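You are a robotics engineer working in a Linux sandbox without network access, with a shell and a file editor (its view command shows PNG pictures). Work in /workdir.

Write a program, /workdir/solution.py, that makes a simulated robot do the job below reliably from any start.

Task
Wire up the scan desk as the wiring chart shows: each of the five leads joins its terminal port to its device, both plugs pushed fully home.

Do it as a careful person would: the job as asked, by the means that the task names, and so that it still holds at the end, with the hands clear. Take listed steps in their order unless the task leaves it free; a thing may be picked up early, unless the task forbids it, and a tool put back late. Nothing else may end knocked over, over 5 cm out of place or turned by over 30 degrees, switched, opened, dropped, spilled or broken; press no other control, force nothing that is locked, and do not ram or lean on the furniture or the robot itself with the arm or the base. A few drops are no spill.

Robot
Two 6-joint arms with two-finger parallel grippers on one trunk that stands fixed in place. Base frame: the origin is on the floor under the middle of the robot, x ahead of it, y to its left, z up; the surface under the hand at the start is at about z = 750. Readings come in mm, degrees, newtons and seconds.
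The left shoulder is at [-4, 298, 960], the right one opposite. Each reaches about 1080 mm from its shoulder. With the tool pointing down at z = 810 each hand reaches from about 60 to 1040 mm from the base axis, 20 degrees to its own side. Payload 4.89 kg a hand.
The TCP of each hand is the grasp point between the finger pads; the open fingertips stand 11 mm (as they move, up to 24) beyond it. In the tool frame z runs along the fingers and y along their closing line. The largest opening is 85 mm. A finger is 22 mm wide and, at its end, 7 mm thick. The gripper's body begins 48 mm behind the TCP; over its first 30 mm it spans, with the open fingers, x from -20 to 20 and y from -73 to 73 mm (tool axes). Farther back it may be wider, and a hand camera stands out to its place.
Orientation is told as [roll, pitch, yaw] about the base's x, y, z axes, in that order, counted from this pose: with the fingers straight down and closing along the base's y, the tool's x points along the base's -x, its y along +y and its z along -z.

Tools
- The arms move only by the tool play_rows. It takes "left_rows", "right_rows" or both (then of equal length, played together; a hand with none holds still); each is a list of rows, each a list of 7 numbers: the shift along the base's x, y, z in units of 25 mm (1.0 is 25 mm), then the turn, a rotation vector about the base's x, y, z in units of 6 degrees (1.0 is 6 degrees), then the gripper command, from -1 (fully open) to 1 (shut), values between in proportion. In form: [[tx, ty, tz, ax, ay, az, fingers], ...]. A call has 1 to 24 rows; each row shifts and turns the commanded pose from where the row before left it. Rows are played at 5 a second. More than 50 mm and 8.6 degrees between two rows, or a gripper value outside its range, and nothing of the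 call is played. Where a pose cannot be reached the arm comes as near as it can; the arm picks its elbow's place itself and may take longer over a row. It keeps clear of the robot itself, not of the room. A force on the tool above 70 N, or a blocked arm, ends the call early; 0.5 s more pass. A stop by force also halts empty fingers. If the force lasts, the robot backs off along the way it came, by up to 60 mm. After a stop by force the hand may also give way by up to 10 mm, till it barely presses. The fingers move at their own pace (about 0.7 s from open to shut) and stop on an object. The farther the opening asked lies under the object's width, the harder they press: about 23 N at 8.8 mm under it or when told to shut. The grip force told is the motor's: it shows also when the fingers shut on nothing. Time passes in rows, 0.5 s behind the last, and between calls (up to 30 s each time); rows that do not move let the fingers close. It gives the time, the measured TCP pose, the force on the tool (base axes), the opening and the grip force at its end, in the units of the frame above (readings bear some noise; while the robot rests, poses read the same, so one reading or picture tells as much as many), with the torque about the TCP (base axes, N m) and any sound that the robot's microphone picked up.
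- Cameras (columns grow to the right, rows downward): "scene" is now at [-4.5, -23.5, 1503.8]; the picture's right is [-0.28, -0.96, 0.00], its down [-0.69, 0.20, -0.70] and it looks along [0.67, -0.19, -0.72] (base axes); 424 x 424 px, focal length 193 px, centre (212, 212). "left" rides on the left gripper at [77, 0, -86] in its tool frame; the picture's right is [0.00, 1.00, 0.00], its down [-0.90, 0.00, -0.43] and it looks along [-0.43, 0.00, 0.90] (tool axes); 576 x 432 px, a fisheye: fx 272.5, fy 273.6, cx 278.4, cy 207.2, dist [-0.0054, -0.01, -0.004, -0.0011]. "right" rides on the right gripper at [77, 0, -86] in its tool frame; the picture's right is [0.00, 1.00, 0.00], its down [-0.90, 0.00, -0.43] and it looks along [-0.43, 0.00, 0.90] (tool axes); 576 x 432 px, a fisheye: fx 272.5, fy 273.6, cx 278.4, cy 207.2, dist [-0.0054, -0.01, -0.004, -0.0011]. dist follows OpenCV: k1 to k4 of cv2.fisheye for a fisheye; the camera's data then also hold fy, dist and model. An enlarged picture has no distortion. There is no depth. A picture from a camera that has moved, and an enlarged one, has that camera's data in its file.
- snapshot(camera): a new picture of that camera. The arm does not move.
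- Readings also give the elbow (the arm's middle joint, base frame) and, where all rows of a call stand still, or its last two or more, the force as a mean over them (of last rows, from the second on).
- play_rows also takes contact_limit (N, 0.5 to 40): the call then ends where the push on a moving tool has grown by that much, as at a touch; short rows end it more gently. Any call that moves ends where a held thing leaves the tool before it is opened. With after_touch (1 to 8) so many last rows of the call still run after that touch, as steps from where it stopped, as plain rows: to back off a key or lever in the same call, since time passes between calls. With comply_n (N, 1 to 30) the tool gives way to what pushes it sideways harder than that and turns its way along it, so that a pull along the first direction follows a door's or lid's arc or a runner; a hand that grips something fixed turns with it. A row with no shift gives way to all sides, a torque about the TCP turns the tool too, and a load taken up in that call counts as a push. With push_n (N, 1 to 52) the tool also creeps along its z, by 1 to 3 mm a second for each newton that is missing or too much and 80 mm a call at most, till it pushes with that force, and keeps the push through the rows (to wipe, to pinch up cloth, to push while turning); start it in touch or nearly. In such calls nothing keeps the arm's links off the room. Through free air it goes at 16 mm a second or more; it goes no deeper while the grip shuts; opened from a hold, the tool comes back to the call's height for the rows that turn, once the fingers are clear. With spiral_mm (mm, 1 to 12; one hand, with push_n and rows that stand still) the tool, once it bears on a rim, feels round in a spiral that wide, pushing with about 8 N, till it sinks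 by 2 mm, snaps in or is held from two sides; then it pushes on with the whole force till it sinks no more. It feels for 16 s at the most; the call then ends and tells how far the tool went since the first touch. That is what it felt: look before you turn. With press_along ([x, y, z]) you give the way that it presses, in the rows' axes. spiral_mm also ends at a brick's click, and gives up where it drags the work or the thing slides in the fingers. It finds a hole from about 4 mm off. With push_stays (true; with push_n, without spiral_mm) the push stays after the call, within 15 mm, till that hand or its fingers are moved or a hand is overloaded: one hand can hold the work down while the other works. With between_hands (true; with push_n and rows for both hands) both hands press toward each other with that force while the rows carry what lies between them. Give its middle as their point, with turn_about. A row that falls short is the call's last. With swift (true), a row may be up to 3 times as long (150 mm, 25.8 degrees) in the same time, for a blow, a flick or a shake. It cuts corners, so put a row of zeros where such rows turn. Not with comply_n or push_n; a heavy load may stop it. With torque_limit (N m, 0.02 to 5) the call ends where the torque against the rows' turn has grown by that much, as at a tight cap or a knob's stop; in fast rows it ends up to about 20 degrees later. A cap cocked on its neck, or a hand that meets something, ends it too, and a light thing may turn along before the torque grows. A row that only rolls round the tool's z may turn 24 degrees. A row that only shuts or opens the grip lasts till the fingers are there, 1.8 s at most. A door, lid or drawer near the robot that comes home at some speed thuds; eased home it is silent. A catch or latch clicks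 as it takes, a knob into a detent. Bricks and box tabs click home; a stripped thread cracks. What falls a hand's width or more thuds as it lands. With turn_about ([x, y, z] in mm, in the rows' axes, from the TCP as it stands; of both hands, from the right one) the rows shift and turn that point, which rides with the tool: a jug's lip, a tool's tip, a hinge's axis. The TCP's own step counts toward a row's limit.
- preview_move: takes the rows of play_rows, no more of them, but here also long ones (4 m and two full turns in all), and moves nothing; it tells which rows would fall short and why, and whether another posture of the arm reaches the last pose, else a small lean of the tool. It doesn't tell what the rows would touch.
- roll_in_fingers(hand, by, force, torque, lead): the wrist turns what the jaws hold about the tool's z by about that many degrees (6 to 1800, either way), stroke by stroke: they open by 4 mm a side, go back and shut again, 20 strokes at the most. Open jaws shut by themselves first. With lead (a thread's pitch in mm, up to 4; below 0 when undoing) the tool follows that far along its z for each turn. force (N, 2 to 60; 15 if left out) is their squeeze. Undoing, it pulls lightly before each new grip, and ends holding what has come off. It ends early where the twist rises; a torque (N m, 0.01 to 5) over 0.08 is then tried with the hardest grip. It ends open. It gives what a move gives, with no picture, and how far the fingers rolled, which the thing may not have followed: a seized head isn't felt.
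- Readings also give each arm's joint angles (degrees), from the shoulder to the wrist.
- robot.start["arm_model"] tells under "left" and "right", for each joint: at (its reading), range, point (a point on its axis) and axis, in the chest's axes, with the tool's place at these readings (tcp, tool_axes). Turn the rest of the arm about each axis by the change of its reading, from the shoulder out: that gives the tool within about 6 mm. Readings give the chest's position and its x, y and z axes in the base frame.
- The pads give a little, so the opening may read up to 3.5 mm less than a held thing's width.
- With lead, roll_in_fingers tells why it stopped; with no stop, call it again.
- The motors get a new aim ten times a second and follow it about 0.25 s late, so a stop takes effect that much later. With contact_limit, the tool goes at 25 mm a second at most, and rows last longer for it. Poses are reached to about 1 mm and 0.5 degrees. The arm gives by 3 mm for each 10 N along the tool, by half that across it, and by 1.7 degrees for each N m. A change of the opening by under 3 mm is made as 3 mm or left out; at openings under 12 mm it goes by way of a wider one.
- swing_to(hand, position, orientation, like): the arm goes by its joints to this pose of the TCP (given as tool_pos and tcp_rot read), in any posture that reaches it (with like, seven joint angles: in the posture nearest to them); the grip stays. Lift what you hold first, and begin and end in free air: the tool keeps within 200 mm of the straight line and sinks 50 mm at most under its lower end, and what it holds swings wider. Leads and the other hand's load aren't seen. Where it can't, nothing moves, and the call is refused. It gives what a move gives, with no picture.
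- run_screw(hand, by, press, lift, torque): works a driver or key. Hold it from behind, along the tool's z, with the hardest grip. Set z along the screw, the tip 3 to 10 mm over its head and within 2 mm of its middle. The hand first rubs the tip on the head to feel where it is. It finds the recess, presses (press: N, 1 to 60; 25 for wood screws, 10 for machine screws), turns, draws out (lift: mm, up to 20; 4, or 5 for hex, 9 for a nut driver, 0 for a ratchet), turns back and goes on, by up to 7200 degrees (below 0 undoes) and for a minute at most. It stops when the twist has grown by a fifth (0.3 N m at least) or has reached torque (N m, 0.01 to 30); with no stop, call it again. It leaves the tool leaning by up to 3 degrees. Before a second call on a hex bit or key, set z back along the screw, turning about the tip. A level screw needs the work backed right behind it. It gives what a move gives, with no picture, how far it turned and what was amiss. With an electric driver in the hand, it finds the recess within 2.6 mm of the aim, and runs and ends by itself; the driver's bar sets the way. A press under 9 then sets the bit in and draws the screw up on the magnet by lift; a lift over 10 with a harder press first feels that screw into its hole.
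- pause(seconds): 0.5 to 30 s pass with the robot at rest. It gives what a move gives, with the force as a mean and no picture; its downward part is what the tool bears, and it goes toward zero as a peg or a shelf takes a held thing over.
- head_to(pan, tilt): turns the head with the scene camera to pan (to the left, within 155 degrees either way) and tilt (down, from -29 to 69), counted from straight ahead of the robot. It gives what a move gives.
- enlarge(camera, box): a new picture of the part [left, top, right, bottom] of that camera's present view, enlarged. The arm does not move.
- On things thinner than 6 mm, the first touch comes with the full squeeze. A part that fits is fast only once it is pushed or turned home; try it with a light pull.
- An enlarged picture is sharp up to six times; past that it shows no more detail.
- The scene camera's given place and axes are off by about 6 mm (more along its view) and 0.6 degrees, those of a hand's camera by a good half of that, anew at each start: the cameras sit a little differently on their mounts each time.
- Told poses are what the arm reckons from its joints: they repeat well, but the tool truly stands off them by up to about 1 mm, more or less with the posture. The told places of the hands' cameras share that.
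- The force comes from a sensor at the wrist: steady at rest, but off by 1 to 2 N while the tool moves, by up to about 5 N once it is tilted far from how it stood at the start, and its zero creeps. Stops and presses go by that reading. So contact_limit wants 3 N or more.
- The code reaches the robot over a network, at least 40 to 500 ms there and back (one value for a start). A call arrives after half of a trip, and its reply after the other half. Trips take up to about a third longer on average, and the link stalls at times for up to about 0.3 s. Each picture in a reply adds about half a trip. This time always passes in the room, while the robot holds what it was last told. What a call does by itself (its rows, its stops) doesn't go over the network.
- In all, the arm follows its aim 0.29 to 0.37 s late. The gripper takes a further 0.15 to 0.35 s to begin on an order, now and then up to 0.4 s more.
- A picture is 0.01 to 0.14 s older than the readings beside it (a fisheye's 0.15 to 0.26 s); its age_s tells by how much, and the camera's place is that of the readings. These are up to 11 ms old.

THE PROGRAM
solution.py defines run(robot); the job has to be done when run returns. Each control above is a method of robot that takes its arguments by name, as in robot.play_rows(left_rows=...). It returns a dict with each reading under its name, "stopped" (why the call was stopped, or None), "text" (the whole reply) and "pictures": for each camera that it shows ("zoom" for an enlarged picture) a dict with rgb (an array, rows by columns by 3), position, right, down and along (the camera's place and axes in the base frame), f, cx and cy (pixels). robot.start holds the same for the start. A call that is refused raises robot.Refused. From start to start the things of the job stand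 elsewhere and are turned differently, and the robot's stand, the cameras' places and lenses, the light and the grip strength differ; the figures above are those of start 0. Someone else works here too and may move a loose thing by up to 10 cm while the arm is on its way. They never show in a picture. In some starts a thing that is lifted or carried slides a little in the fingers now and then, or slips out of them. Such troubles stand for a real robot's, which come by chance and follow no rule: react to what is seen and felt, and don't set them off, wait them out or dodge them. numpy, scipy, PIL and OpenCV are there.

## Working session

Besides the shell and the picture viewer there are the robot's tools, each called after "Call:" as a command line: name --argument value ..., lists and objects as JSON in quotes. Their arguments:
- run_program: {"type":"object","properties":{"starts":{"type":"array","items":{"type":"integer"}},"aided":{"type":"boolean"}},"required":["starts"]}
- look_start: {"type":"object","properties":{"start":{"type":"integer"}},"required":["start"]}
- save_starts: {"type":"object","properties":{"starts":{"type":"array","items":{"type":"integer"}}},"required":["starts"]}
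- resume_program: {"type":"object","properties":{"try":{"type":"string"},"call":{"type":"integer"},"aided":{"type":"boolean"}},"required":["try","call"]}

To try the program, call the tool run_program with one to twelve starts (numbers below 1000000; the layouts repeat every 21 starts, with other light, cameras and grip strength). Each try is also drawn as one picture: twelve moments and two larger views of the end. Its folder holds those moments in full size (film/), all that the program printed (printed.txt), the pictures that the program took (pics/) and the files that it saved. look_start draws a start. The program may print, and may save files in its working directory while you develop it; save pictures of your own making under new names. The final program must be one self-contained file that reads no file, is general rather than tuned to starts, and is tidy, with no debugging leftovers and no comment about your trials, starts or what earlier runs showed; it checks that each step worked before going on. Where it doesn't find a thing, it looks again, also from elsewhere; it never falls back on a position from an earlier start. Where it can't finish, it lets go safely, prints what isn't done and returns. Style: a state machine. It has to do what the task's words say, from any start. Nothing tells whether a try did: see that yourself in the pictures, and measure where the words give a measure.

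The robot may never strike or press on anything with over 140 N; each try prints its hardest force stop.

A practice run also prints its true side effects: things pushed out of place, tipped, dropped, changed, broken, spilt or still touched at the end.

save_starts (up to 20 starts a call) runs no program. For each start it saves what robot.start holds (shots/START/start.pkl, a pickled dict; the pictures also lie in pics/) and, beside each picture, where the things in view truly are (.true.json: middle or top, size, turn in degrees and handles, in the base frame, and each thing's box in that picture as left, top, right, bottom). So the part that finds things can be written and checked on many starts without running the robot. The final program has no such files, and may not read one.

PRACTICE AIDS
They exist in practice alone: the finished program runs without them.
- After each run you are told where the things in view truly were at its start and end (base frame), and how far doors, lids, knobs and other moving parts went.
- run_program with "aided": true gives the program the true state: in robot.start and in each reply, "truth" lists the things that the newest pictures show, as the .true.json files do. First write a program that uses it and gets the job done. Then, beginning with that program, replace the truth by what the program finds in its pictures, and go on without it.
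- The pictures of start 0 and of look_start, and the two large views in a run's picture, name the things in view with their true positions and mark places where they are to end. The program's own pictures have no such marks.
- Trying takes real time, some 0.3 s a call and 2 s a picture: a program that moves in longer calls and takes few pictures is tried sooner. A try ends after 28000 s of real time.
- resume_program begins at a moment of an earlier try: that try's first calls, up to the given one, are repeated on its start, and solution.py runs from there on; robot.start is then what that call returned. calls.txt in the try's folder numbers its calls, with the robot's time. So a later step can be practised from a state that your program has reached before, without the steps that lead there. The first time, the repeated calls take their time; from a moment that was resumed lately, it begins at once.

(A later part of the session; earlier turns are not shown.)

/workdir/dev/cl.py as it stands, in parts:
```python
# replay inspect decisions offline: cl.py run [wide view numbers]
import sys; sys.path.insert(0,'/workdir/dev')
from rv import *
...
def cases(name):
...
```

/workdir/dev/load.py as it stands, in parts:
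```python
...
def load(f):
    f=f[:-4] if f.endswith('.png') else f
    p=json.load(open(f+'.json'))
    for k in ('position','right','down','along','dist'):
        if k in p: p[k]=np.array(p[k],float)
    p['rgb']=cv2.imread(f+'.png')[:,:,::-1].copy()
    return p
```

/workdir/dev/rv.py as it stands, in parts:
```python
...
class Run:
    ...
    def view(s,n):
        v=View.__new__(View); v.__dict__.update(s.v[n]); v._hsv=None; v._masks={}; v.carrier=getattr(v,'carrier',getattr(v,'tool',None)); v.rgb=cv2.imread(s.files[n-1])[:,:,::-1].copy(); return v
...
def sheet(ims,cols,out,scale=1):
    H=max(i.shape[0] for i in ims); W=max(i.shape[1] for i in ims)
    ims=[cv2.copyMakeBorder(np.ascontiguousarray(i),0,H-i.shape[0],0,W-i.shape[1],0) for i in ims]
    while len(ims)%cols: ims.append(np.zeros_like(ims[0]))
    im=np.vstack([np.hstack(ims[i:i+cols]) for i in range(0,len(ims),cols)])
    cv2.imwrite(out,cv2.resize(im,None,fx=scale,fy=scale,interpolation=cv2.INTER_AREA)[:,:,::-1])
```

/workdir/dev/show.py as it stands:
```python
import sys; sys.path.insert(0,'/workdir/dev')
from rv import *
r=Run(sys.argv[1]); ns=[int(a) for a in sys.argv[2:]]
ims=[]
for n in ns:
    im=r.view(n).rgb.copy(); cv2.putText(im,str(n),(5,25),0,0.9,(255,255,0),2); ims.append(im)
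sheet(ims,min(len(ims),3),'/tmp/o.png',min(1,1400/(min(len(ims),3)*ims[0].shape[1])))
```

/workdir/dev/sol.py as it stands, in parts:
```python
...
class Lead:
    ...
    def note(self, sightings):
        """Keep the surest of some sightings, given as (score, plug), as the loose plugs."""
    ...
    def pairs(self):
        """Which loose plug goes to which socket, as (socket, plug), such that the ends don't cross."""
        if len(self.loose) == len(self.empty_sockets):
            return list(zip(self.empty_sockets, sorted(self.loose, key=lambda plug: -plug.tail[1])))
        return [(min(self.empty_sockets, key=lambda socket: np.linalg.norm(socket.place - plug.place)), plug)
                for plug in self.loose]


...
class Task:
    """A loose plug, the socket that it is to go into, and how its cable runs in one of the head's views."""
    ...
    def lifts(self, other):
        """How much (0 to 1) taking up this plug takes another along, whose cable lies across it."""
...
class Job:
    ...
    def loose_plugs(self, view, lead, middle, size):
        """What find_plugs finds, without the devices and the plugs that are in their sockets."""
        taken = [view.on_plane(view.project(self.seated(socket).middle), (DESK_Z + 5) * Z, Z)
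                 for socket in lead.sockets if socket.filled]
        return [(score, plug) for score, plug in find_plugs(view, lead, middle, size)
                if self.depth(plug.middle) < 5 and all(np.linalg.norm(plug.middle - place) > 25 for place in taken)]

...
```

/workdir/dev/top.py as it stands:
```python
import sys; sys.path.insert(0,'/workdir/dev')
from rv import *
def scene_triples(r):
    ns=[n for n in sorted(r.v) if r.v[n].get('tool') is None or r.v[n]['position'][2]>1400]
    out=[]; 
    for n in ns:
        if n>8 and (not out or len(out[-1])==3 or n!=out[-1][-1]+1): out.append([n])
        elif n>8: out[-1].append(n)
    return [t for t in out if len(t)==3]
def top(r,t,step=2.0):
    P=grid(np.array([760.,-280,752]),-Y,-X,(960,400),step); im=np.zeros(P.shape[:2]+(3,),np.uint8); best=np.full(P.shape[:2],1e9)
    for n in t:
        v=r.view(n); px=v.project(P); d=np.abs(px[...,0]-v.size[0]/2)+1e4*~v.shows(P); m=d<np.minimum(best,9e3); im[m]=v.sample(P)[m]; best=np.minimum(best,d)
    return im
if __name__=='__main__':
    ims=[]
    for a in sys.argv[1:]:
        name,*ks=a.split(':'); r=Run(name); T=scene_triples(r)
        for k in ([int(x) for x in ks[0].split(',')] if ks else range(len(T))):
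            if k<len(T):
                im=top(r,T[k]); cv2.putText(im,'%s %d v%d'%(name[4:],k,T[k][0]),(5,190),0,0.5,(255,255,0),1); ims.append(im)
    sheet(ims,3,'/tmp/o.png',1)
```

```bash
cd /workdir; python dev/sum.py 017 | cut -c1-330
```

```text
##### 017_start23
  s1  s2  s9  s4  s0  s3 
 461 clear8:s6 v72 (781 -564 756 h18 0.89) shift@-14c0>  s8 
 565 clear7:s5 v87 (863 -451 756 h-28 0.90) shift@-14c0>  s7  s5  s6 c c c c c c c c c c END 833
##### 017_start25
  s9  s2  s1 
 242 clear8:s6 v47 (872 -514 756 h20 0.89) shift@-22c0>  s8  s5  s7  s4  s6  s3  s0 c c c c c c c c c c END 693
##### 017_start26
 
  70 s0 v23 (756 -30 755 h-11 0.86) shift@-57c7> v27 (712 22 755 h-15 0.90) ok  s9  s2 
 270 clear8:s6 v51 (753 -458 756 h48 0.89) shift@-18c0>  s8 
 370 clear7:s5 v66 (878 -364 756 h12 0.90) shift@-14c0L>  s7  s4  s5  s3  s1  s6 c c c c c c c c c c END 772
##### 017_start30
  s1  s9  s0  s2 
 255 clear8:s6 v56 (872 -465 756 h-6 0.89) shift@-18c0>  s8 
 337 clear7:s5 v71 (859 -359 756 h-0 0.90) shift@-14c0>  s7  s4 
 465 s5 v94 (891 -557 756 h-26 0.85) shift@-43c6L> v98 (769 -556 756 h-58 0.90) shift@-30c2L> v102 (785 -522 756 h-40 0.90) ok  s3  s6 c c c c c c c c c c END 686
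##### 017_start31
  s0  s9  s5  s1 
 307 clear6:s8 v55 (810 -376 756 h9 0.90) shift@-10Hc1>  s6  s7 
 470 s8 v78 (839 -312 758 r-1 p7 h44 0.67) shift@-139c17L> v82 (758 -405 759 r-2 p1 h119 0.90) shift@-10c0> v86 (698 -446 756 h134 0.90) shift@-90c12> v90 (782 -485 758 r-13 p1 h114 0.68) shift@-14Hc2L> v94 (777 -518 756 r-18 p3 h113 0.90) !!the plug can't be laid free  s4  s2  s3 
 814 s8 v124 (776 -520 758 r-8 p2 h115 0.79) shift@-22Hc3> !!the right arm fell 93 mm short of its aim !!the right arm fell 428 mm short of its aim !!the right arm fell 413 mm short of its aim !!the right arm fell 403 mm short of its aim !!the right arm fell 397 mm short of its aim !!the right arm fell 394 mm short of its aim !!
##### 017_start34
  s1  s9  s5 
 216 s0 v48 (807 80 755 h33 0.89) t(0.5,1) LOST !!the left arm was stopped: stopped in row 7 
 249 clear8:s6 v55 (858 -555 756 h-33 0.89) shift@-14c0>  s8 
 338 s7 v70 (823 -290 755 h-19 0.90) t(0.2,1) a(1.3,4) OK[9.0 -0.2 -0.1]  s4 
 433 s2 v86 (899 -305 756 r-1 p23 h-33 0.85) shift@-167c20> v90 (805 -206 755 h15 0.90) shift@-6c0> v94 (817 -203 755 h5 0.90) shift@-2c1> LOST !!the right arm was stopped: stopped in row  
 534 s6 v101 (896 -666 756 h-20 0.89) shift@-18c1L> v105 (827 -637 756 h-25 0.89) t(0.0,0) a(1.8,2) OK[12.7 -0.1 -0.4] 
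 610 s2 v113 (817 -221 755 h-3 0.89) shift@-2c4L> v117 (818 -202 755 h4 0.90) shift@-2c2L> v121 (827 -198 755 h0 0.90) shift@-6Hc1> v125 (837 -194 755 h3 0.90) ok  s3  s0 c c c c c c c c c c END 849
##### 017_start35
  s0  s1  s9  s2 
 300 clear8:s6 v56 (811 -556 756 h8 0.89) shift@-14c0>  s8 
 397 clear7:s5 v71 (871 -387 756 h-41 0.90) shift@-22c0>  s7  s4  s5 
 604 s3 v102 (794 -38 755 h-17 0.86) shift@-65c8> v106 (714 -25 755 h-41 0.90) ok  s6 c c c c c c c c c c END 782
##### 017_start36
  s9  s0 
 207 s1 v40 (798 -102 755 h-22 0.88) shift@-30Hc2> v44 (767 -114 755 h-28 0.90) ok 
 299 clear8:s6 v52 (810 -459 756 h34 0.89) shift@-14c0>  s8  s5  s6  s7 
 598 s2 v91 (775 -163 755 h-18 0.87) shift@-22c0> v95 (733 -167 755 h-25 0.90) ok 
 689 s3 v103 (796 -12 755 h-28 0.90) shift@-30c1> v107 (757 -0 755 h-25 0.90) ok 
 780 s4 v115 (811 18 755 r0 p7 h93 0.91) shift@-14c0> v119 (852 -126 755 h44 0.90) ok c c c c c c c c c c END 909
##### 017_start38
  s9  s0  s2 
 236 clear1:s3 v47 (765 -98 755 h-26 0.90) shift@-14c0>  s1 
 336 clear8:s6 v62 (802 -505 756 h26 0.89) shift@-14c0>  s8 
 432 clear7:s5 v77 (855 -412 756 h-14 0.90) shift@-14c0>  s7  s4  s5  s3  s6 c c c c c c c c c c END 774
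##### 017_start39
  s9  s1  s5  s0  s2 
 376 clear8:s6 v63 (805 -571 756 h8 0.89) shift@-14c0>  s8  s7 
 536 s4 v86 (905 -318 756 r-2 p7 h-28 0.88) shift@-43c6L> !!the fingers met something on their way dow 
 577 s4 v93 (906 -321 754 r0 p10 h-30 0.88) shift@-43c9L> v97 (906 -295 755 r3 p18 h-44 0.89) shift@-57c10L> POP s4 c c c c c c2:0.0/.00 c2:-5.2/.07 c2:0.0/.00 c c  s6 
 823 s2 v130 (901 -157 755 h26 0.89) shift@-14c3L> v134 (848 -153 755 h52 0.89) ok  s3 c c c c c c c c c c END 998
##### 017_start41
  s9  s5  s0 
 219 clear8:s6 v47 (819 -580 756 h-1 0.89) shift@-14c0>  s8  s7  s4  s2 
 457 s1 v86 (885 -74 755 h-26 0.90) t(0.8,2) a(1.0,1) OK[8.9 0.3 0.6] 
 508 s3 v94 (875 -4 755 h16 0.90) t(0.6,2) LOST !!the right arm was stopped: stopped in row   s6 
 592 s3 v109 (868 -100 755 h-19 0.89) shift@-6c4L> v113 (828 -141 755 h-27 0.90) ok c c c c c c c c c c END 690
##### 017_start84
  s9 
 126 s0 v31 (799 14 755 h-0 0.92) shift@2Hc14L> v35 (829 45 755 h-2 0.90) ok  s2 
 263 clear8:s6 v51 (856 -508 756 h-17 0.89) shift@-14c0>  s8 
 359 clear7:s5 v66 (796 -357 756 h32 0.90) shift@-14c0>  s7  s4 
 510 s3 v89 (799 -53 755 h-4 0.90) shift@-6c0> v93 (781 -82 755 h-34 0.90) ok  s1  s5  s6 c c c c c c c c c c END 785
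```

```bash
cd /workdir && sed -i "s/if r.v\[n\].get('tool') is None or r.v\[n\]\['position'\]\[2\]>1400/if r.v[n]['position'][2]>1400/" dev/top.py && python dev/top.py 017_start31:0,2,3,4,5,6,7,8,10 017_start34:5,6,7,8,9,10 017_start39:0,2,3,4,5,6,7,8,9 && cp /tmp/o.png /tmp/o1.png; python dev/show.py 017_start31 80 84 88 92 95 125; grep -n "choice\|lifts" runs/017_start31/log.txt | head -16 | cut -c1-150; awk '/wide 124/{f=1} f{print}' runs/017_start31/log.txt | head -28 | cut -c1-200
```

```text
37:   lifts [(6, 8, 0.29)]
38:   choice 0 []
103:   lifts [(6, 8, 0.29)]
104:   choice 9 []
174:   lifts [(6, 8, 0.41)]
175:   choice 5 []
242:   lifts [(6, 8, 0.41)]
243:   choice 1 []
305:   lifts [(6, 8, 0.41)]
306:   choice 6 [8]
336:   lifts []
337:   choice 6 []
401:   lifts []
402:   choice 7 []
462:   lifts []
463:   choice 8 []
   wide 124 ['(774.9 -520.4 756.5 | 0.0 0.0 116.0)']
    . 822.90 r 7 p [836.7 -550.3 876.1] e [-0.4 0.4 0.4] F [1.3 0.0 -1.0] w 50.00 
   fit 125 (775.6 -519.8 757.5 | -8.3 2.4 114.8) 0.79
   cover [] [63, 37] [True, True]
    . 825.50 r 5 p [815.4 -579.4 988.4] e [-0.1 -0.2 -0.1] F [0.5 0.5 -0.7] w 50.00 
   cover [] [42, 16] [True, True]
== shift_plug 8
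   spot 28.56 (822.8 -557.2 756.5 | 0.0 0.0 34.8)
   holds 102 lean [0.0 0.0] take -22.00 cost 3.80 8.50
    . 829.70 r 7 p [784.3 -540.2 838.6] e [-0.5 -0.5 0.0] F [0.3 0.6 -0.8] w 50.00 
   hover 127 16.86
    . 831.90 r 4 p [784.9 -539.0 834.5] e [0.1 0.7 -0.1] F [0.1 -0.1 -0.6] w 24.10 
    . 834.80 r 10 p [785.5 -540.1 785.0] e [0.7 -0.4 0.4] F [0.7 0.6 -0.6] w 24.10 
    . 836.50 r 4 p [785.4 -540.9 778.4] e [0.6 -1.2 -0.2] F [-0.1 0.5 -0.3] w 24.10 
    . 838.20 r 2 p [785.3 -541.0 778.4] e [0.5 -1.3 -0.2] F [0.1 0.5 -0.5] w 15.20 
    . 842.80 r 18 p [805.0 -570.6 790.8] e [0.2 -0.9 0.2] F [0.4 0.6 0.1] w 15.20 
    . 844.50 r 4 p [804.6 -570.4 781.3] e [-0.4 0.2 2.2] F [-0.8 0.8 2.9] w 15.20 
    . 846.70 r 2 p [804.6 -570.5 780.8] e [-0.4 0.1 1.7] F [0.5 0.9 -0.7] w 24.10 
    . 848.20 r 3 p [805.7 -570.7 824.1] e [0.5 -0.2 0.0] F [0.6 0.3 -1.3] w 24.10 
== inspect 8
    . 851.00 r 24 p [809.5 -585.0 890.1] e [-11.1 28.9 -87.9] F [0.8 0.7 -0.6] w 50.00  right hand out of reach, approached as far as the arm can: row 9 (row 9: joint 6 at its end (1 is at the shoulde
    . 852.30 r 2 p [809.6 -585.1 890.0] e [-11.0 28.8 -88.0] F [1.0 0.8 -0.6] w 50.00 
!! the right arm fell 93 mm short of its aim
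== recover 8
    . 853.90 r 3 p [814.6 -590.4 934.2] e [-0.8 -0.5 -0.2] F [0.3 0.6 -1.5] w 50.00 
== overview 8
    . 857.20 r 21 p [812.2 -591.7 935.1] e [362.2 158.3 -164.9] F [0.7 0.8 -1.0] w 50.00  right hand out of reach, approached as far as the arm can: row 1 (row 1: joint 6 at its end (1 is at the shoul
!! the right arm fell 428 mm short of its aim
```

View /tmp/o1.png

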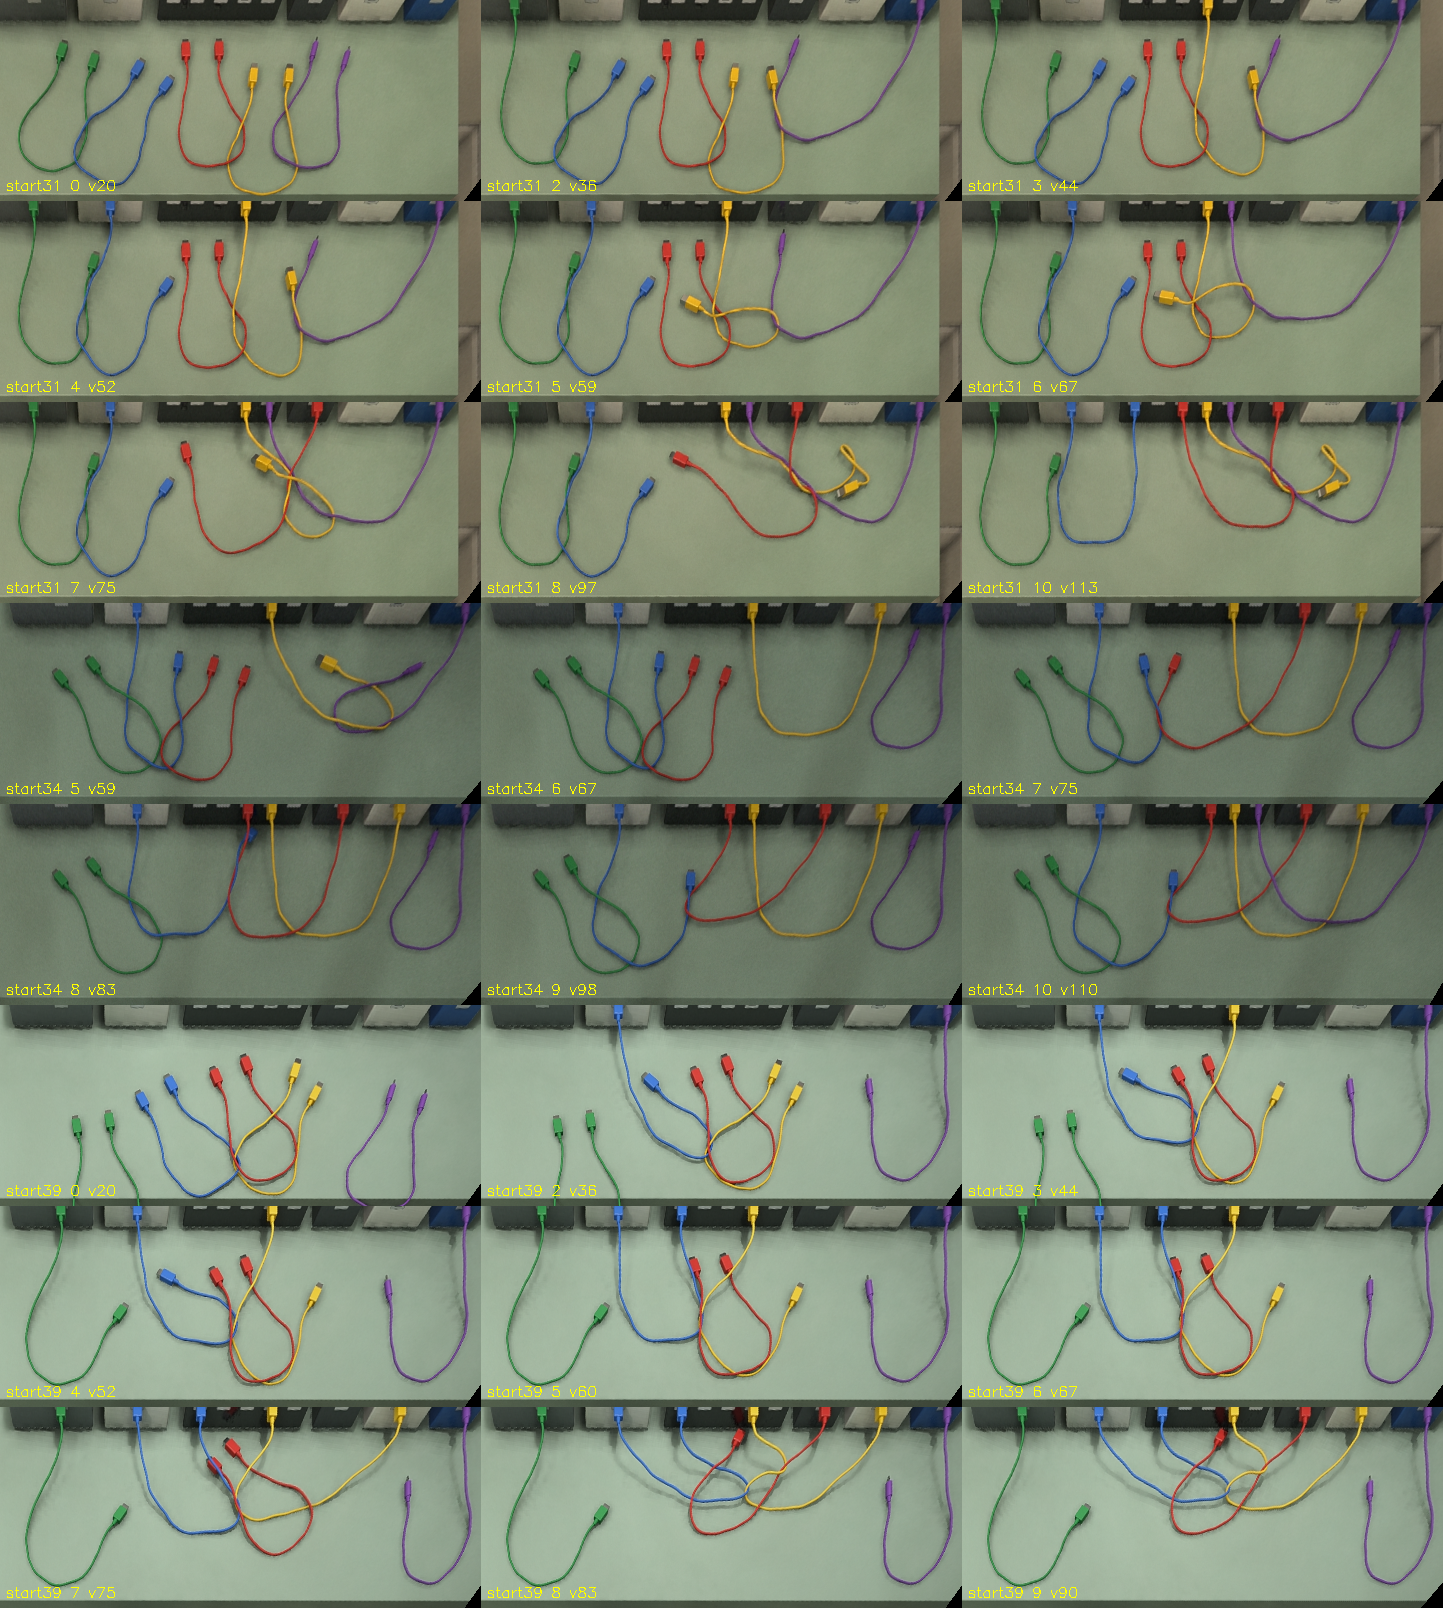

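View /tmp/o.png

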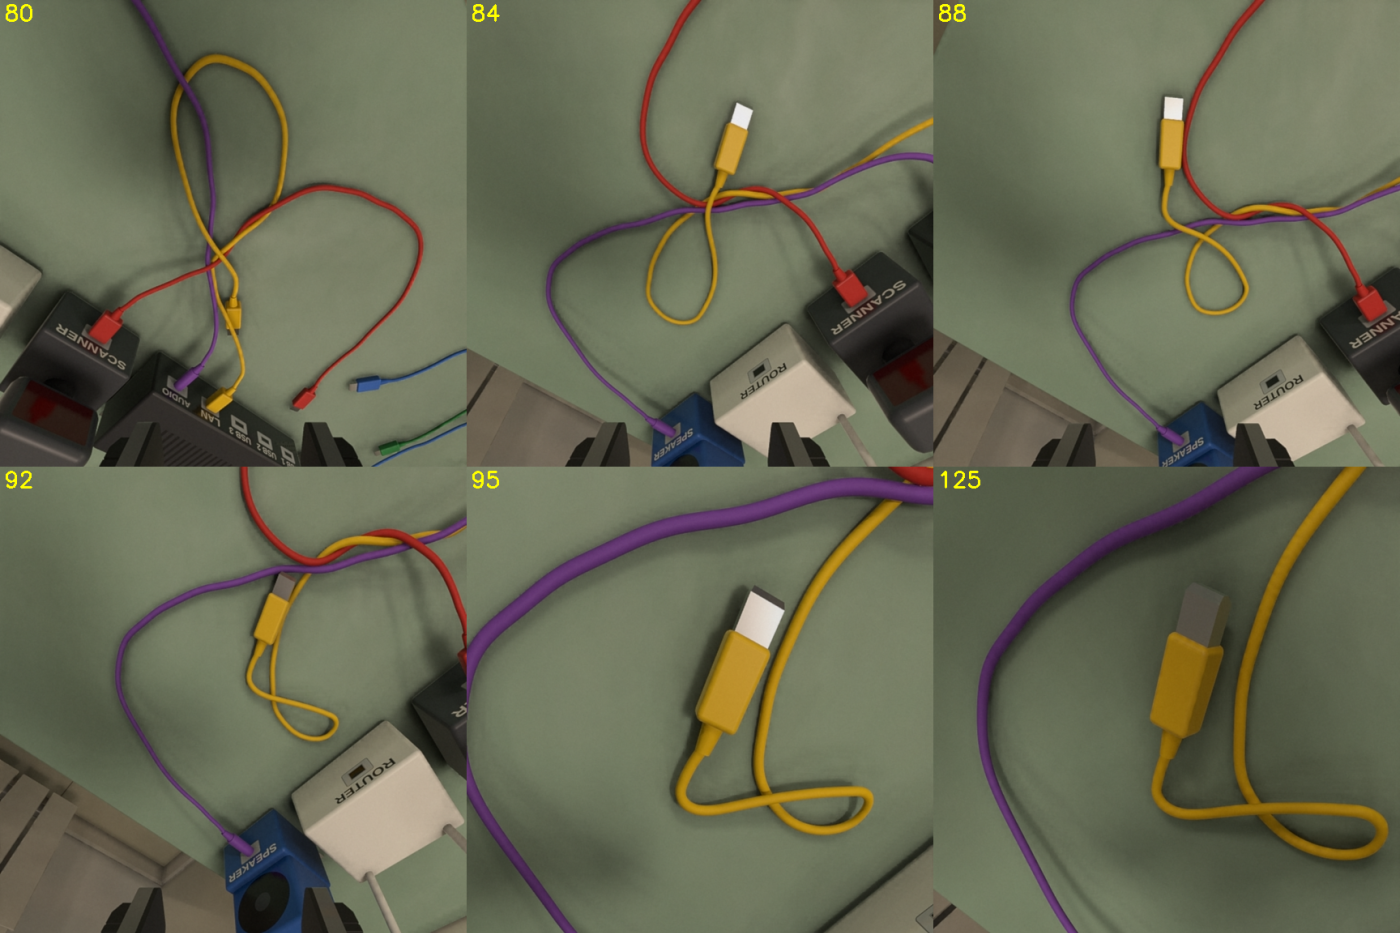

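```bash
cd /workdir && python - <<'E'
import pickle,numpy as np
s=pickle.load(open('shots/0/start.pkl','rb'))
for side in ('left','right'):
    m=s['arm_model'][side]; print(side,[(j['at'],j['range']) for j in m['joints']] if 'joints' in m else m.keys())
print([k for k in s if 'joint' in k])
E
grep -n "lifts\|choice" runs/017_start34/log.txt | sed -n 13,18p; grep "cover\|spot\|holds" runs/017_start34/log.txt | tail -32 | head -27 | cut -c1-130; grep -B12 -A3 "pop" runs/017_start39/log.txt | cut -c1-190;  grep "joint" runs/017_start31/log.txt | head -1 | cut -c100-600; grep -l "joint\|out of reach" runs/017*/log.txt; python dev/show.py 017_start34 78 114 118 122 88 91
```

```text
left dict_keys(['at', 'range', 'point', 'axis', 'slides', 'tcp', 'tool_axes'])
right dict_keys(['at', 'range', 'point', 'axis', 'slides', 'tcp', 'tool_axes'])
['left_joint angles', 'right_joint angles']
373:   lifts []
374:   choice 7 []
433:   lifts []
434:   choice 4 []
493:   lifts []
494:   choice 2 []
   cover [] [49, 36] [True, True]
   spot 31.99 (815.3 -177.4 755.0 | 0.0 0.0 0.0)
   holds 110 lean [0.0 0.0] take -6.00 cost 0.80 0.00
   cover [] [76, 58] [True, True]
   cover [] [76, 58] [True, True]
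   spot 32.48 (826.6 -173.6 755.0 | 0.0 0.0 0.0)
   holds 110 lean [0.0 0.0] take -2.00 cost 1.20 0.00
== recover 2
   cover [3.0 4.0 5.0 6.0 7.0 8.0 9.0 10.0 11.0] [0, 0] [True, True]
   cover [3.0 4.0 5.0 6.0 7.0 8.0 9.0 10.0 11.0] [0, 0] [True, True]
   spot 30.69 (825.6 -637.4 755.5 | 0.0 0.0 -25.0)
   holds 71 lean [-20.5 -0.0] take -18.00 cost 1.36 0.00
   cover [] [0, 0] [True, True]
   cover [] [0, 0] [True, True]
   cover [] [116, 92] [True, True]
   cover [] [115, 91] [True, True]
   spot 32.26 (817.0 -181.1 755.0 | 0.0 0.0 0.0)
   holds 110 lean [-20.5 -11.7] take -2.00 cost 4.45 0.00
   cover [] [106, 82] [True, True]
   cover [] [106, 82] [True, True]
   spot 32.53 (828.4 -171.8 755.0 | 0.0 0.0 0.0)
   holds 110 lean [-20.5 0.0] take -2.00 cost 2.16 0.00
   cover [] [88, 66] [True, True]
   cover [] [83, 62] [True, True]
   spot 32.38 (826.9 -158.3 755.0 | 0.0 0.0 0.0)
   holds 110 lean [0.0 0.0] take -6.00 cost 1.80 8.50
   cover [] [0, 0] [True, True]
   spot -10.72 (820.4 -255.4 755.0 | 0.0 0.0 -10.0)
   holds 48 lean [-20.5 11.7] take -57.68 cost 10.63 0.00
    . 641.20 r 7 p [840.2 -252.5 840.5] e [-0.1 0.6 0.3] F [0.6 0.6 0.5] w 50.40 
   hover 100 4.18
    . 643.50 r 4 p [842.5 -253.2 836.5] e [0.6 0.2 -0.1] F [1.4 0.8 0.4] w 14.30 
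    . 646.60 r 10 p [861.4 -259.2 791.1] e [0.3 -1.2 0.5] F [1.3 0.8 0.9] w 14.30 
    . 648.80 r 6 p [864.9 -259.5 781.9] e [0.4 -0.6 -0.5] F [1.1 0.8 0.6] w 14.30 
    . 649.90 r 1 p [864.2 -259.0 784.4] e [0.5 -0.3 0.2] F [1.0 0.5 -0.1] w 14.30 
    . 651.90 r 2 p [864.1 -259.0 784.2] e [-0.1 0.0 -0.2] F [0.9 0.5 0.1] w 2.90 
    . 657.30 r 22 p [774.7 -254.2 794.9] e [10.2 -0.8 -1.5] F [2.1 0.7 0.3] w 2.90 stopped in row 22 (right hand): the force on the tool changed by as much as was asked; the commanded pose n
    . 659.00 r 4 p [774.9 -254.3 784.4] e [0.2 -0.1 1.3] F [4.8 1.3 1.4] w 2.90 
    . 661.70 r 2 p [775.9 -254.1 785.0] e [1.2 0.1 1.9] F [0.8 -0.1 0.6] w 15.60 
    . 663.30 r 3 p [756.7 -260.4 824.5] e [-0.8 -0.6 0.2] F [0.7 0.3 -0.2] w 15.60  heard: pop
== inspect 4
    . 665.70 r 7 p [774.1 -304.6 976.5] e [-0.4 -0.1 -0.1] F [0.0 0.9 -0.1] w 49.50 
   3 0.94 (891.5 -229.0 755.0 | 0.0 0.0 4.0)
out of reach, approached as far as the arm can: row 9 (row 9: joint 6 at its end (1 is at the shoulder); short by 5.0 mm and 7.0 degrees)
runs/017_start31/log.txt
```

View /tmp/o.png

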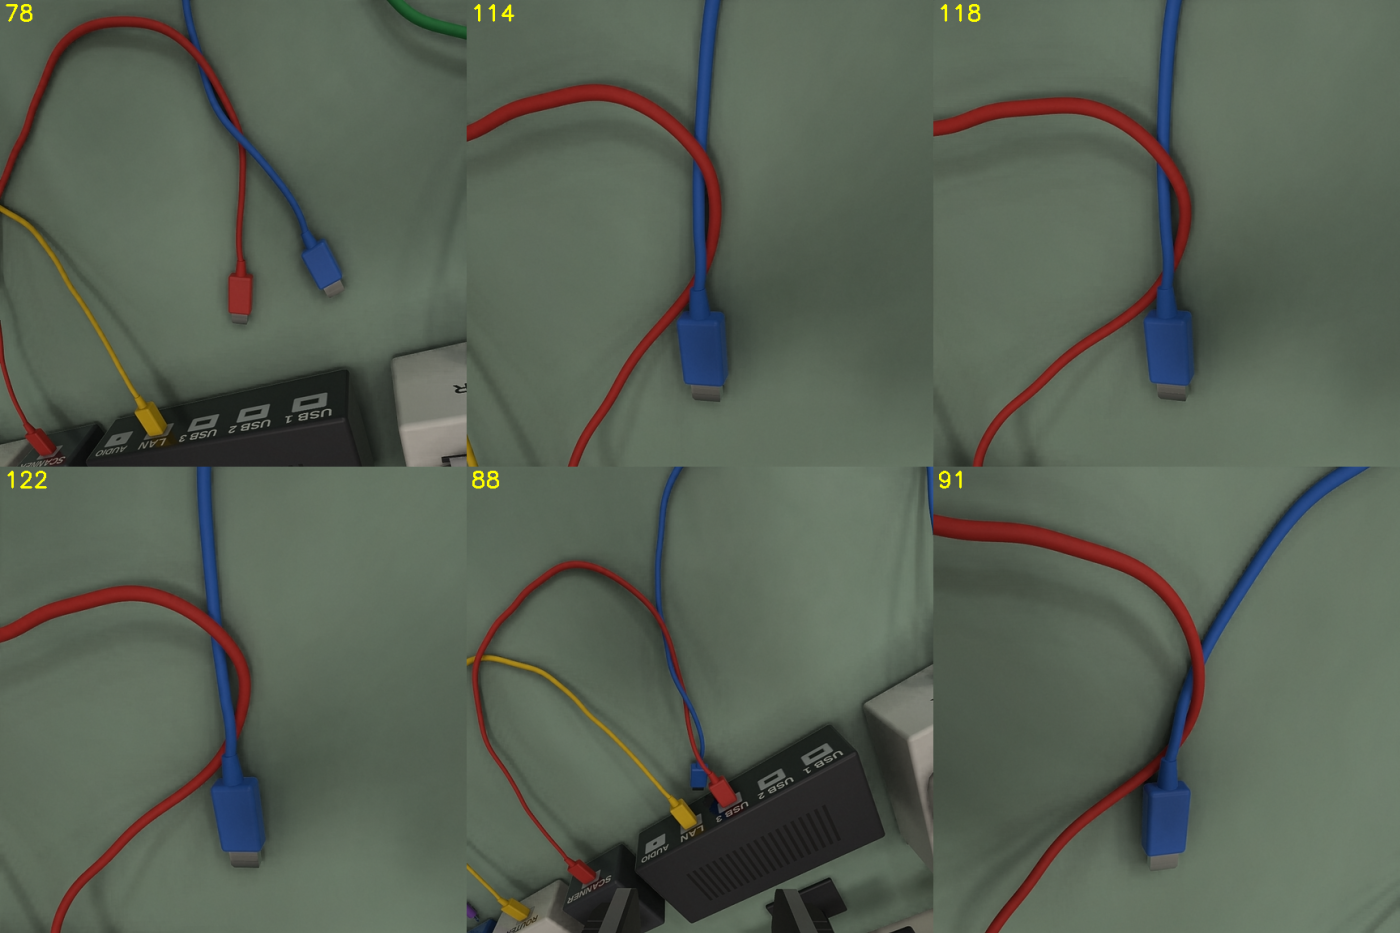

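```bash
cd /workdir && cat > dev/lf.py <<'E'
import sys,time,types; sys.path.insert(0,'/workdir/dev')
from cl import *
from top import scene_triples,top
sol.dbg=lambda *a:None
ims=[]
for a in sys.argv[1:]:
    name,k=a.split(':'); k=int(k); r=Run(name); T=scene_triples(r)[k]
    for r,job,w,*_ in cases(name):
        if w>T[2]: break
    job.strips=[r.view(n) for n in T]
    for lead in job.leads:
        if lead.empty_sockets: lead.note([item for view, y in zip(job.strips, job.STRIPS) for item in job.loose_plugs(view, lead, np.array([760.0, y]), (400, 480))])
    tasks=[Task(l,s,p,job.strips) for l in job.leads for s,p in l.pairs()]
    im=top(r,T,1.4)
    for t in tasks:
        for p in t.cable[::4]: cv2.circle(im,(int((200-p[1])/1.4),int((960-p[0])/1.4)),0,(255,255,255),-1)
    res=[(job.sockets.index(a.socket),job.sockets.index(b.socket),round(a.lifts(b),2)) for a in tasks for b in tasks if a.lifts(b)]
    print(name,k,res); cv2.putText(im,name[4:]+' '+str(res).replace(' ',''),(5,275),0,0.5,(255,255,0),1); ims.append(im)
sheet(ims,2,'/tmp/o.png',1)
E
python dev/lf.py 017_start34:7 017_start34:6 017_start39:4 017_start39:7 017_start84:0 017_start26:0 017_start36:0 017_start41:0; python - <<'E'
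import pickle,numpy as np
s=pickle.load(open('/workdir/shots/0/start.pkl','rb'))
for side in ('left','right'):
    m=s['arm_model'][side]; print(side,m['at'],m['range'])
E
```

```text
017_start34 7 []
017_start34 6 []
017_start39 4 []
017_start39 7 []
017_start84 0 [(8, 6, 0.36)]
017_start26 0 []
017_start36 0 []
017_start41 0 [(8, 6, 0.28)]
left [27.63, 5.83, 0.0, 87.24, 93.0, 90.02, 27.61] [[-170.0, 170.0], [-95.0, 112.0], [0.0, 0.0], [2.0, 164.0], [-66.0, 273.0], [-170.0, 170.0], [-175.0, 175.0]]
right [-28.47, 4.68, 0.0, 99.59, 104.35, 89.96, -28.41] [[-170.0, 170.0], [-95.0, 112.0], [0.0, 0.0], [2.0, 164.0], [-66.0, 273.0], [-170.0, 170.0], [-175.0, 175.0]]
```

View /tmp/o.png

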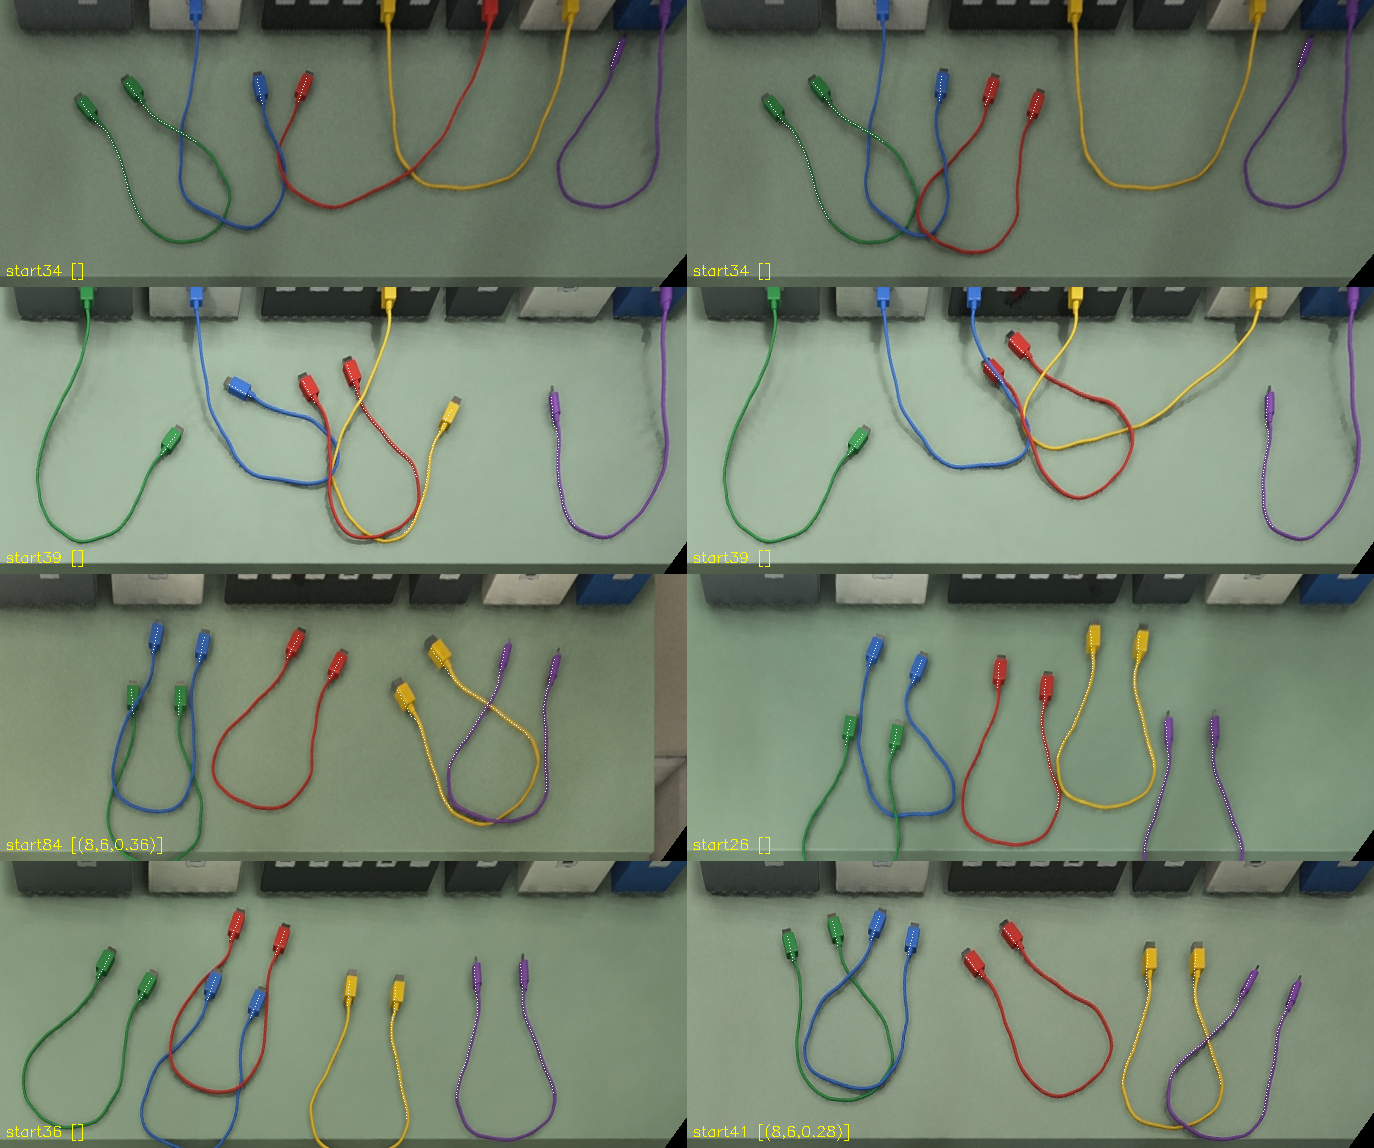

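```bash
cd /workdir && wc -l src/*.py && cat src/10_head.py src/20_view.py
```

```text
   58 src/10_head.py
  112 src/20_view.py
  198 src/30_sockets.py
  445 src/40_plugs.py
  135 src/50_arm.py
  249 src/60_job.py
  384 src/70_work.py
 1581 total
"""Wire up the scan desk: read the wiring chart and push each lead's two plugs into their sockets.

Lengths are in mm, angles in degrees, forces in newtons, all in the robot's base frame.
"""
from dataclasses import dataclass, field, replace
from functools import lru_cache, partial
from itertools import product

import cv2
import numpy as np
from scipy.optimize import least_squares, linear_sum_assignment
from scipy.spatial.transform import Rotation

X, Y, Z = np.eye(3)
STILL = np.zeros(3)
DESK_Z = 750.0
LEAD_COUNT = 5
SOCKET_RISE = 44.0      # of a socket's middle over the desk; a first guess, measured later
LABEL_RISE = 15.0       # of a label's middle over its socket
BEZEL = (26.0, 18.0)
DEVICE_RISE = 155.0     # nothing near the devices' fronts is taller
BOOT = 10.0             # length of the sleeve between a plug and its cable
CABLE = 4.0

STIFFNESS = 3.3         # of an arm, N to a millimetre
FINGER_TIP = 24.3       # beyond the TCP, with the fingers nearly shut
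FINGER_CORNER = np.array([-11.0, 0.0, FINGER_TIP])      # the fingertips' corner on the side away from the camera
TILT = 20.0             # the hand leans back so far while it holds a plug, to stay clear of the devices
HOLD_BEHIND = 22.2      # the TCP is then so far behind the front of the plug's body
HOLD_RISE = 27.5        # and so far over its underside

# How far a plug may be from where it is expected: along its own three axes, and about them.
ON_THE_DESK = np.array([2.0, 2.0, 0.05, 0.1, 0.1, 3.0])
PROPPED_UP = np.array([8.0, 8.0, 1.5, 3.0, 4.0, 15.0])
DANGLING = np.array([8.0, 8.0, 8.0, 20.0, 20.0, 20.0])
IN_THE_FINGERS = np.array([0.02, 0.02, 4.0, 0.02, 6.0, 0.02])
IN_A_SOCKET = np.array([5.0, 1.0, 0.3, 0.5, 1.0, 2.0])


@dataclass(frozen=True)
class Kind:
    """A kind of plug with its socket. Sizes are (length, width, height), the hole's (width, height)."""
    name: str
    body: tuple
    tip: tuple
    hole: tuple
    round: bool = False


KINDS = (Kind("USB", (28.0, 17.0, 10.0), (9.0, 12.0, 4.5), (13.3, 5.8)),
         Kind("LAN", (28.0, 15.0, 13.0), (12.0, 11.7, 8.0), (13.1, 9.2)),
         Kind("audio", (28.0, 11.0, 11.0), (12.0, 3.5, 3.5), (4.8, 4.8), True))


class Trouble(Exception):
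    """A step did not work; the text says what was seen or felt."""


# ---------------------------------------------------------------- geometry and pictures

def turn(roll=0.0, pitch=0.0, yaw=0.0):
    return Rotation.from_euler("xyz", [roll, pitch, yaw], degrees=True).as_matrix()


def tool_axes(roll=0.0, pitch=0.0, yaw=0.0):
    return turn(roll, pitch, yaw) @ np.diag([-1.0, 1.0, -1.0])


def wrap(angle):
    return (angle + 180.0) % 360.0 - 180.0


def heading_of(direction):
    return float(np.degrees(np.arctan2(direction[1], direction[0])))


def grid(middle, across, down, size, step):
    """The points of a raster on a plane, size = (width, height) around its middle."""
    a, b = (np.arange(-round(s / step / 2), round(s / step / 2) + 1) * step for s in size)
    return middle + a[None, :, None] * across + b[:, None, None] * down


def peak(score):
    """The best value of a score map and its place, from the map's middle, to a fraction of a cell."""
    _, best, _, (u, v) = cv2.minMaxLoc(score)
    place = np.array([u, v], float)
    for axis, line in enumerate((score[v, max(u - 1, 0):u + 2], score[max(v - 1, 0):v + 2, u])):
        if len(line) < 3:
            return -1.0, np.zeros(2)
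        place[axis] += 0.5 * (line[0] - line[2]) / min(line[0] - 2 * line[1] + line[2], -1e-9)
    return best, place - (np.array(score.shape[::-1]) - 1) / 2


class View:
    """A picture with its camera. The camera's told place is corrected by its measured mount."""

    def __init__(self, picture, carrier=None):
        self.rgb = picture["rgb"]
        self.told_position = np.array(picture["position"], float)
        self.told_axes = np.array([picture[key] for key in ("right", "down", "along")], float)
        self.position, self.axes = self.told_position, self.told_axes
        self.focal = np.array([picture["f"], picture.get("fy") or picture["f"]], float)
        self.centre = np.array([picture["cx"], picture["cy"]], float)
        self.fisheye = picture.get("model") == "fisheye"
        self.size = np.array(self.rgb.shape[1::-1])
        self.carrier = self.axes.T if carrier is None else carrier      # the axes of what the camera rides on
        self.desk_colour = None
        self._hsv, self._masks = None, {}

    def mounted(self, mount):
        """Apply a mount error: shift (mm) and rotation vector (degrees) in the carrier's axes."""
        self.position = self.told_position + self.carrier @ mount[:3]
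        self.axes = self.told_axes @ Rotation.from_rotvec(self.carrier @ mount[3:], degrees=True).as_matrix().T
        return self

    def project(self, points):
        local = (np.asarray(points, float) - self.position) @ self.axes.T
        flat, depth = local[..., :2], local[..., 2:]
        if self.fisheye:
            radius = np.linalg.norm(flat, axis=-1, keepdims=True) + 1e-9
            return self.centre + self.focal * flat / radius * np.arctan2(radius, depth)
        return self.centre + self.focal * flat / np.maximum(depth, 1e-3)

    def rays(self, pixels):
        flat = (np.asarray(pixels, float) - self.centre) / self.focal
        return np.concatenate([flat, np.ones_like(flat[..., :1])], -1) @ self.axes

    def on_plane(self, pixels, point, normal):
        rays = self.rays(pixels)
        return self.position + rays * (((point - self.position) @ normal) / (rays @ normal))[..., None]

    def shows(self, points, border=0.0):
        pixels = self.project(points)
        return np.all((pixels >= border) & (pixels <= self.size - 1 - border), -1)

    def scale(self, point):
        """Millimetres to a pixel at this point."""
        return float((point - self.position) @ self.axes[2] / self.focal[0])

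    def sample(self, points, image=None):
        """The picture, or an image of its size, at a two-dimensional array of points."""
        pixels = self.project(points).astype(np.float32)
        return cv2.remap(self.rgb if image is None else image, pixels[..., 0], pixels[..., 1], cv2.INTER_LINEAR)

    def median_colour(self, points):
        return np.median(self.sample(points)[self.shows(points)], axis=0)

    def hsv(self):
        """Hue, saturation and value, with the colours balanced so that the desk is grey."""
        if self._hsv is None:
            gains = (self.desk_colour.mean() / self.desk_colour / 255).astype(np.float32)
            smooth = cv2.GaussianBlur(self.rgb.astype(np.float32), (0, 0), 0.7)
            self._hsv = cv2.split(cv2.cvtColor(smooth * gains, cv2.COLOR_RGB2HSV))
        return self._hsv

    def tint(self, colour):
        """How much of a colour each pixel has; unlike saturation, this is weak in shadows and reflections."""
        hue, saturation, value = self.hsv()
        return saturation * value * np.cos(np.radians(hue - colour[0]))

    def coloured(self, colours):
        """For each pixel, how surely (0 to 1) it has one of these colours, given as (hue, saturation)."""
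        hue, saturation, value = self.hsv()
        for colour in set(colours) - set(self._masks):
            self._masks[colour] = (np.clip((saturation - 0.47 * colour[1]) / 0.16 + 0.5, 0, 1)
                                   * np.clip((22 - np.abs(wrap(hue - colour[0]))) / 8, 0, 1)
                                   * np.clip((value * saturation - 0.04) / 0.04, 0, 1)).astype(np.float32)
        return np.max([self._masks[colour] for colour in colours], axis=0)
```

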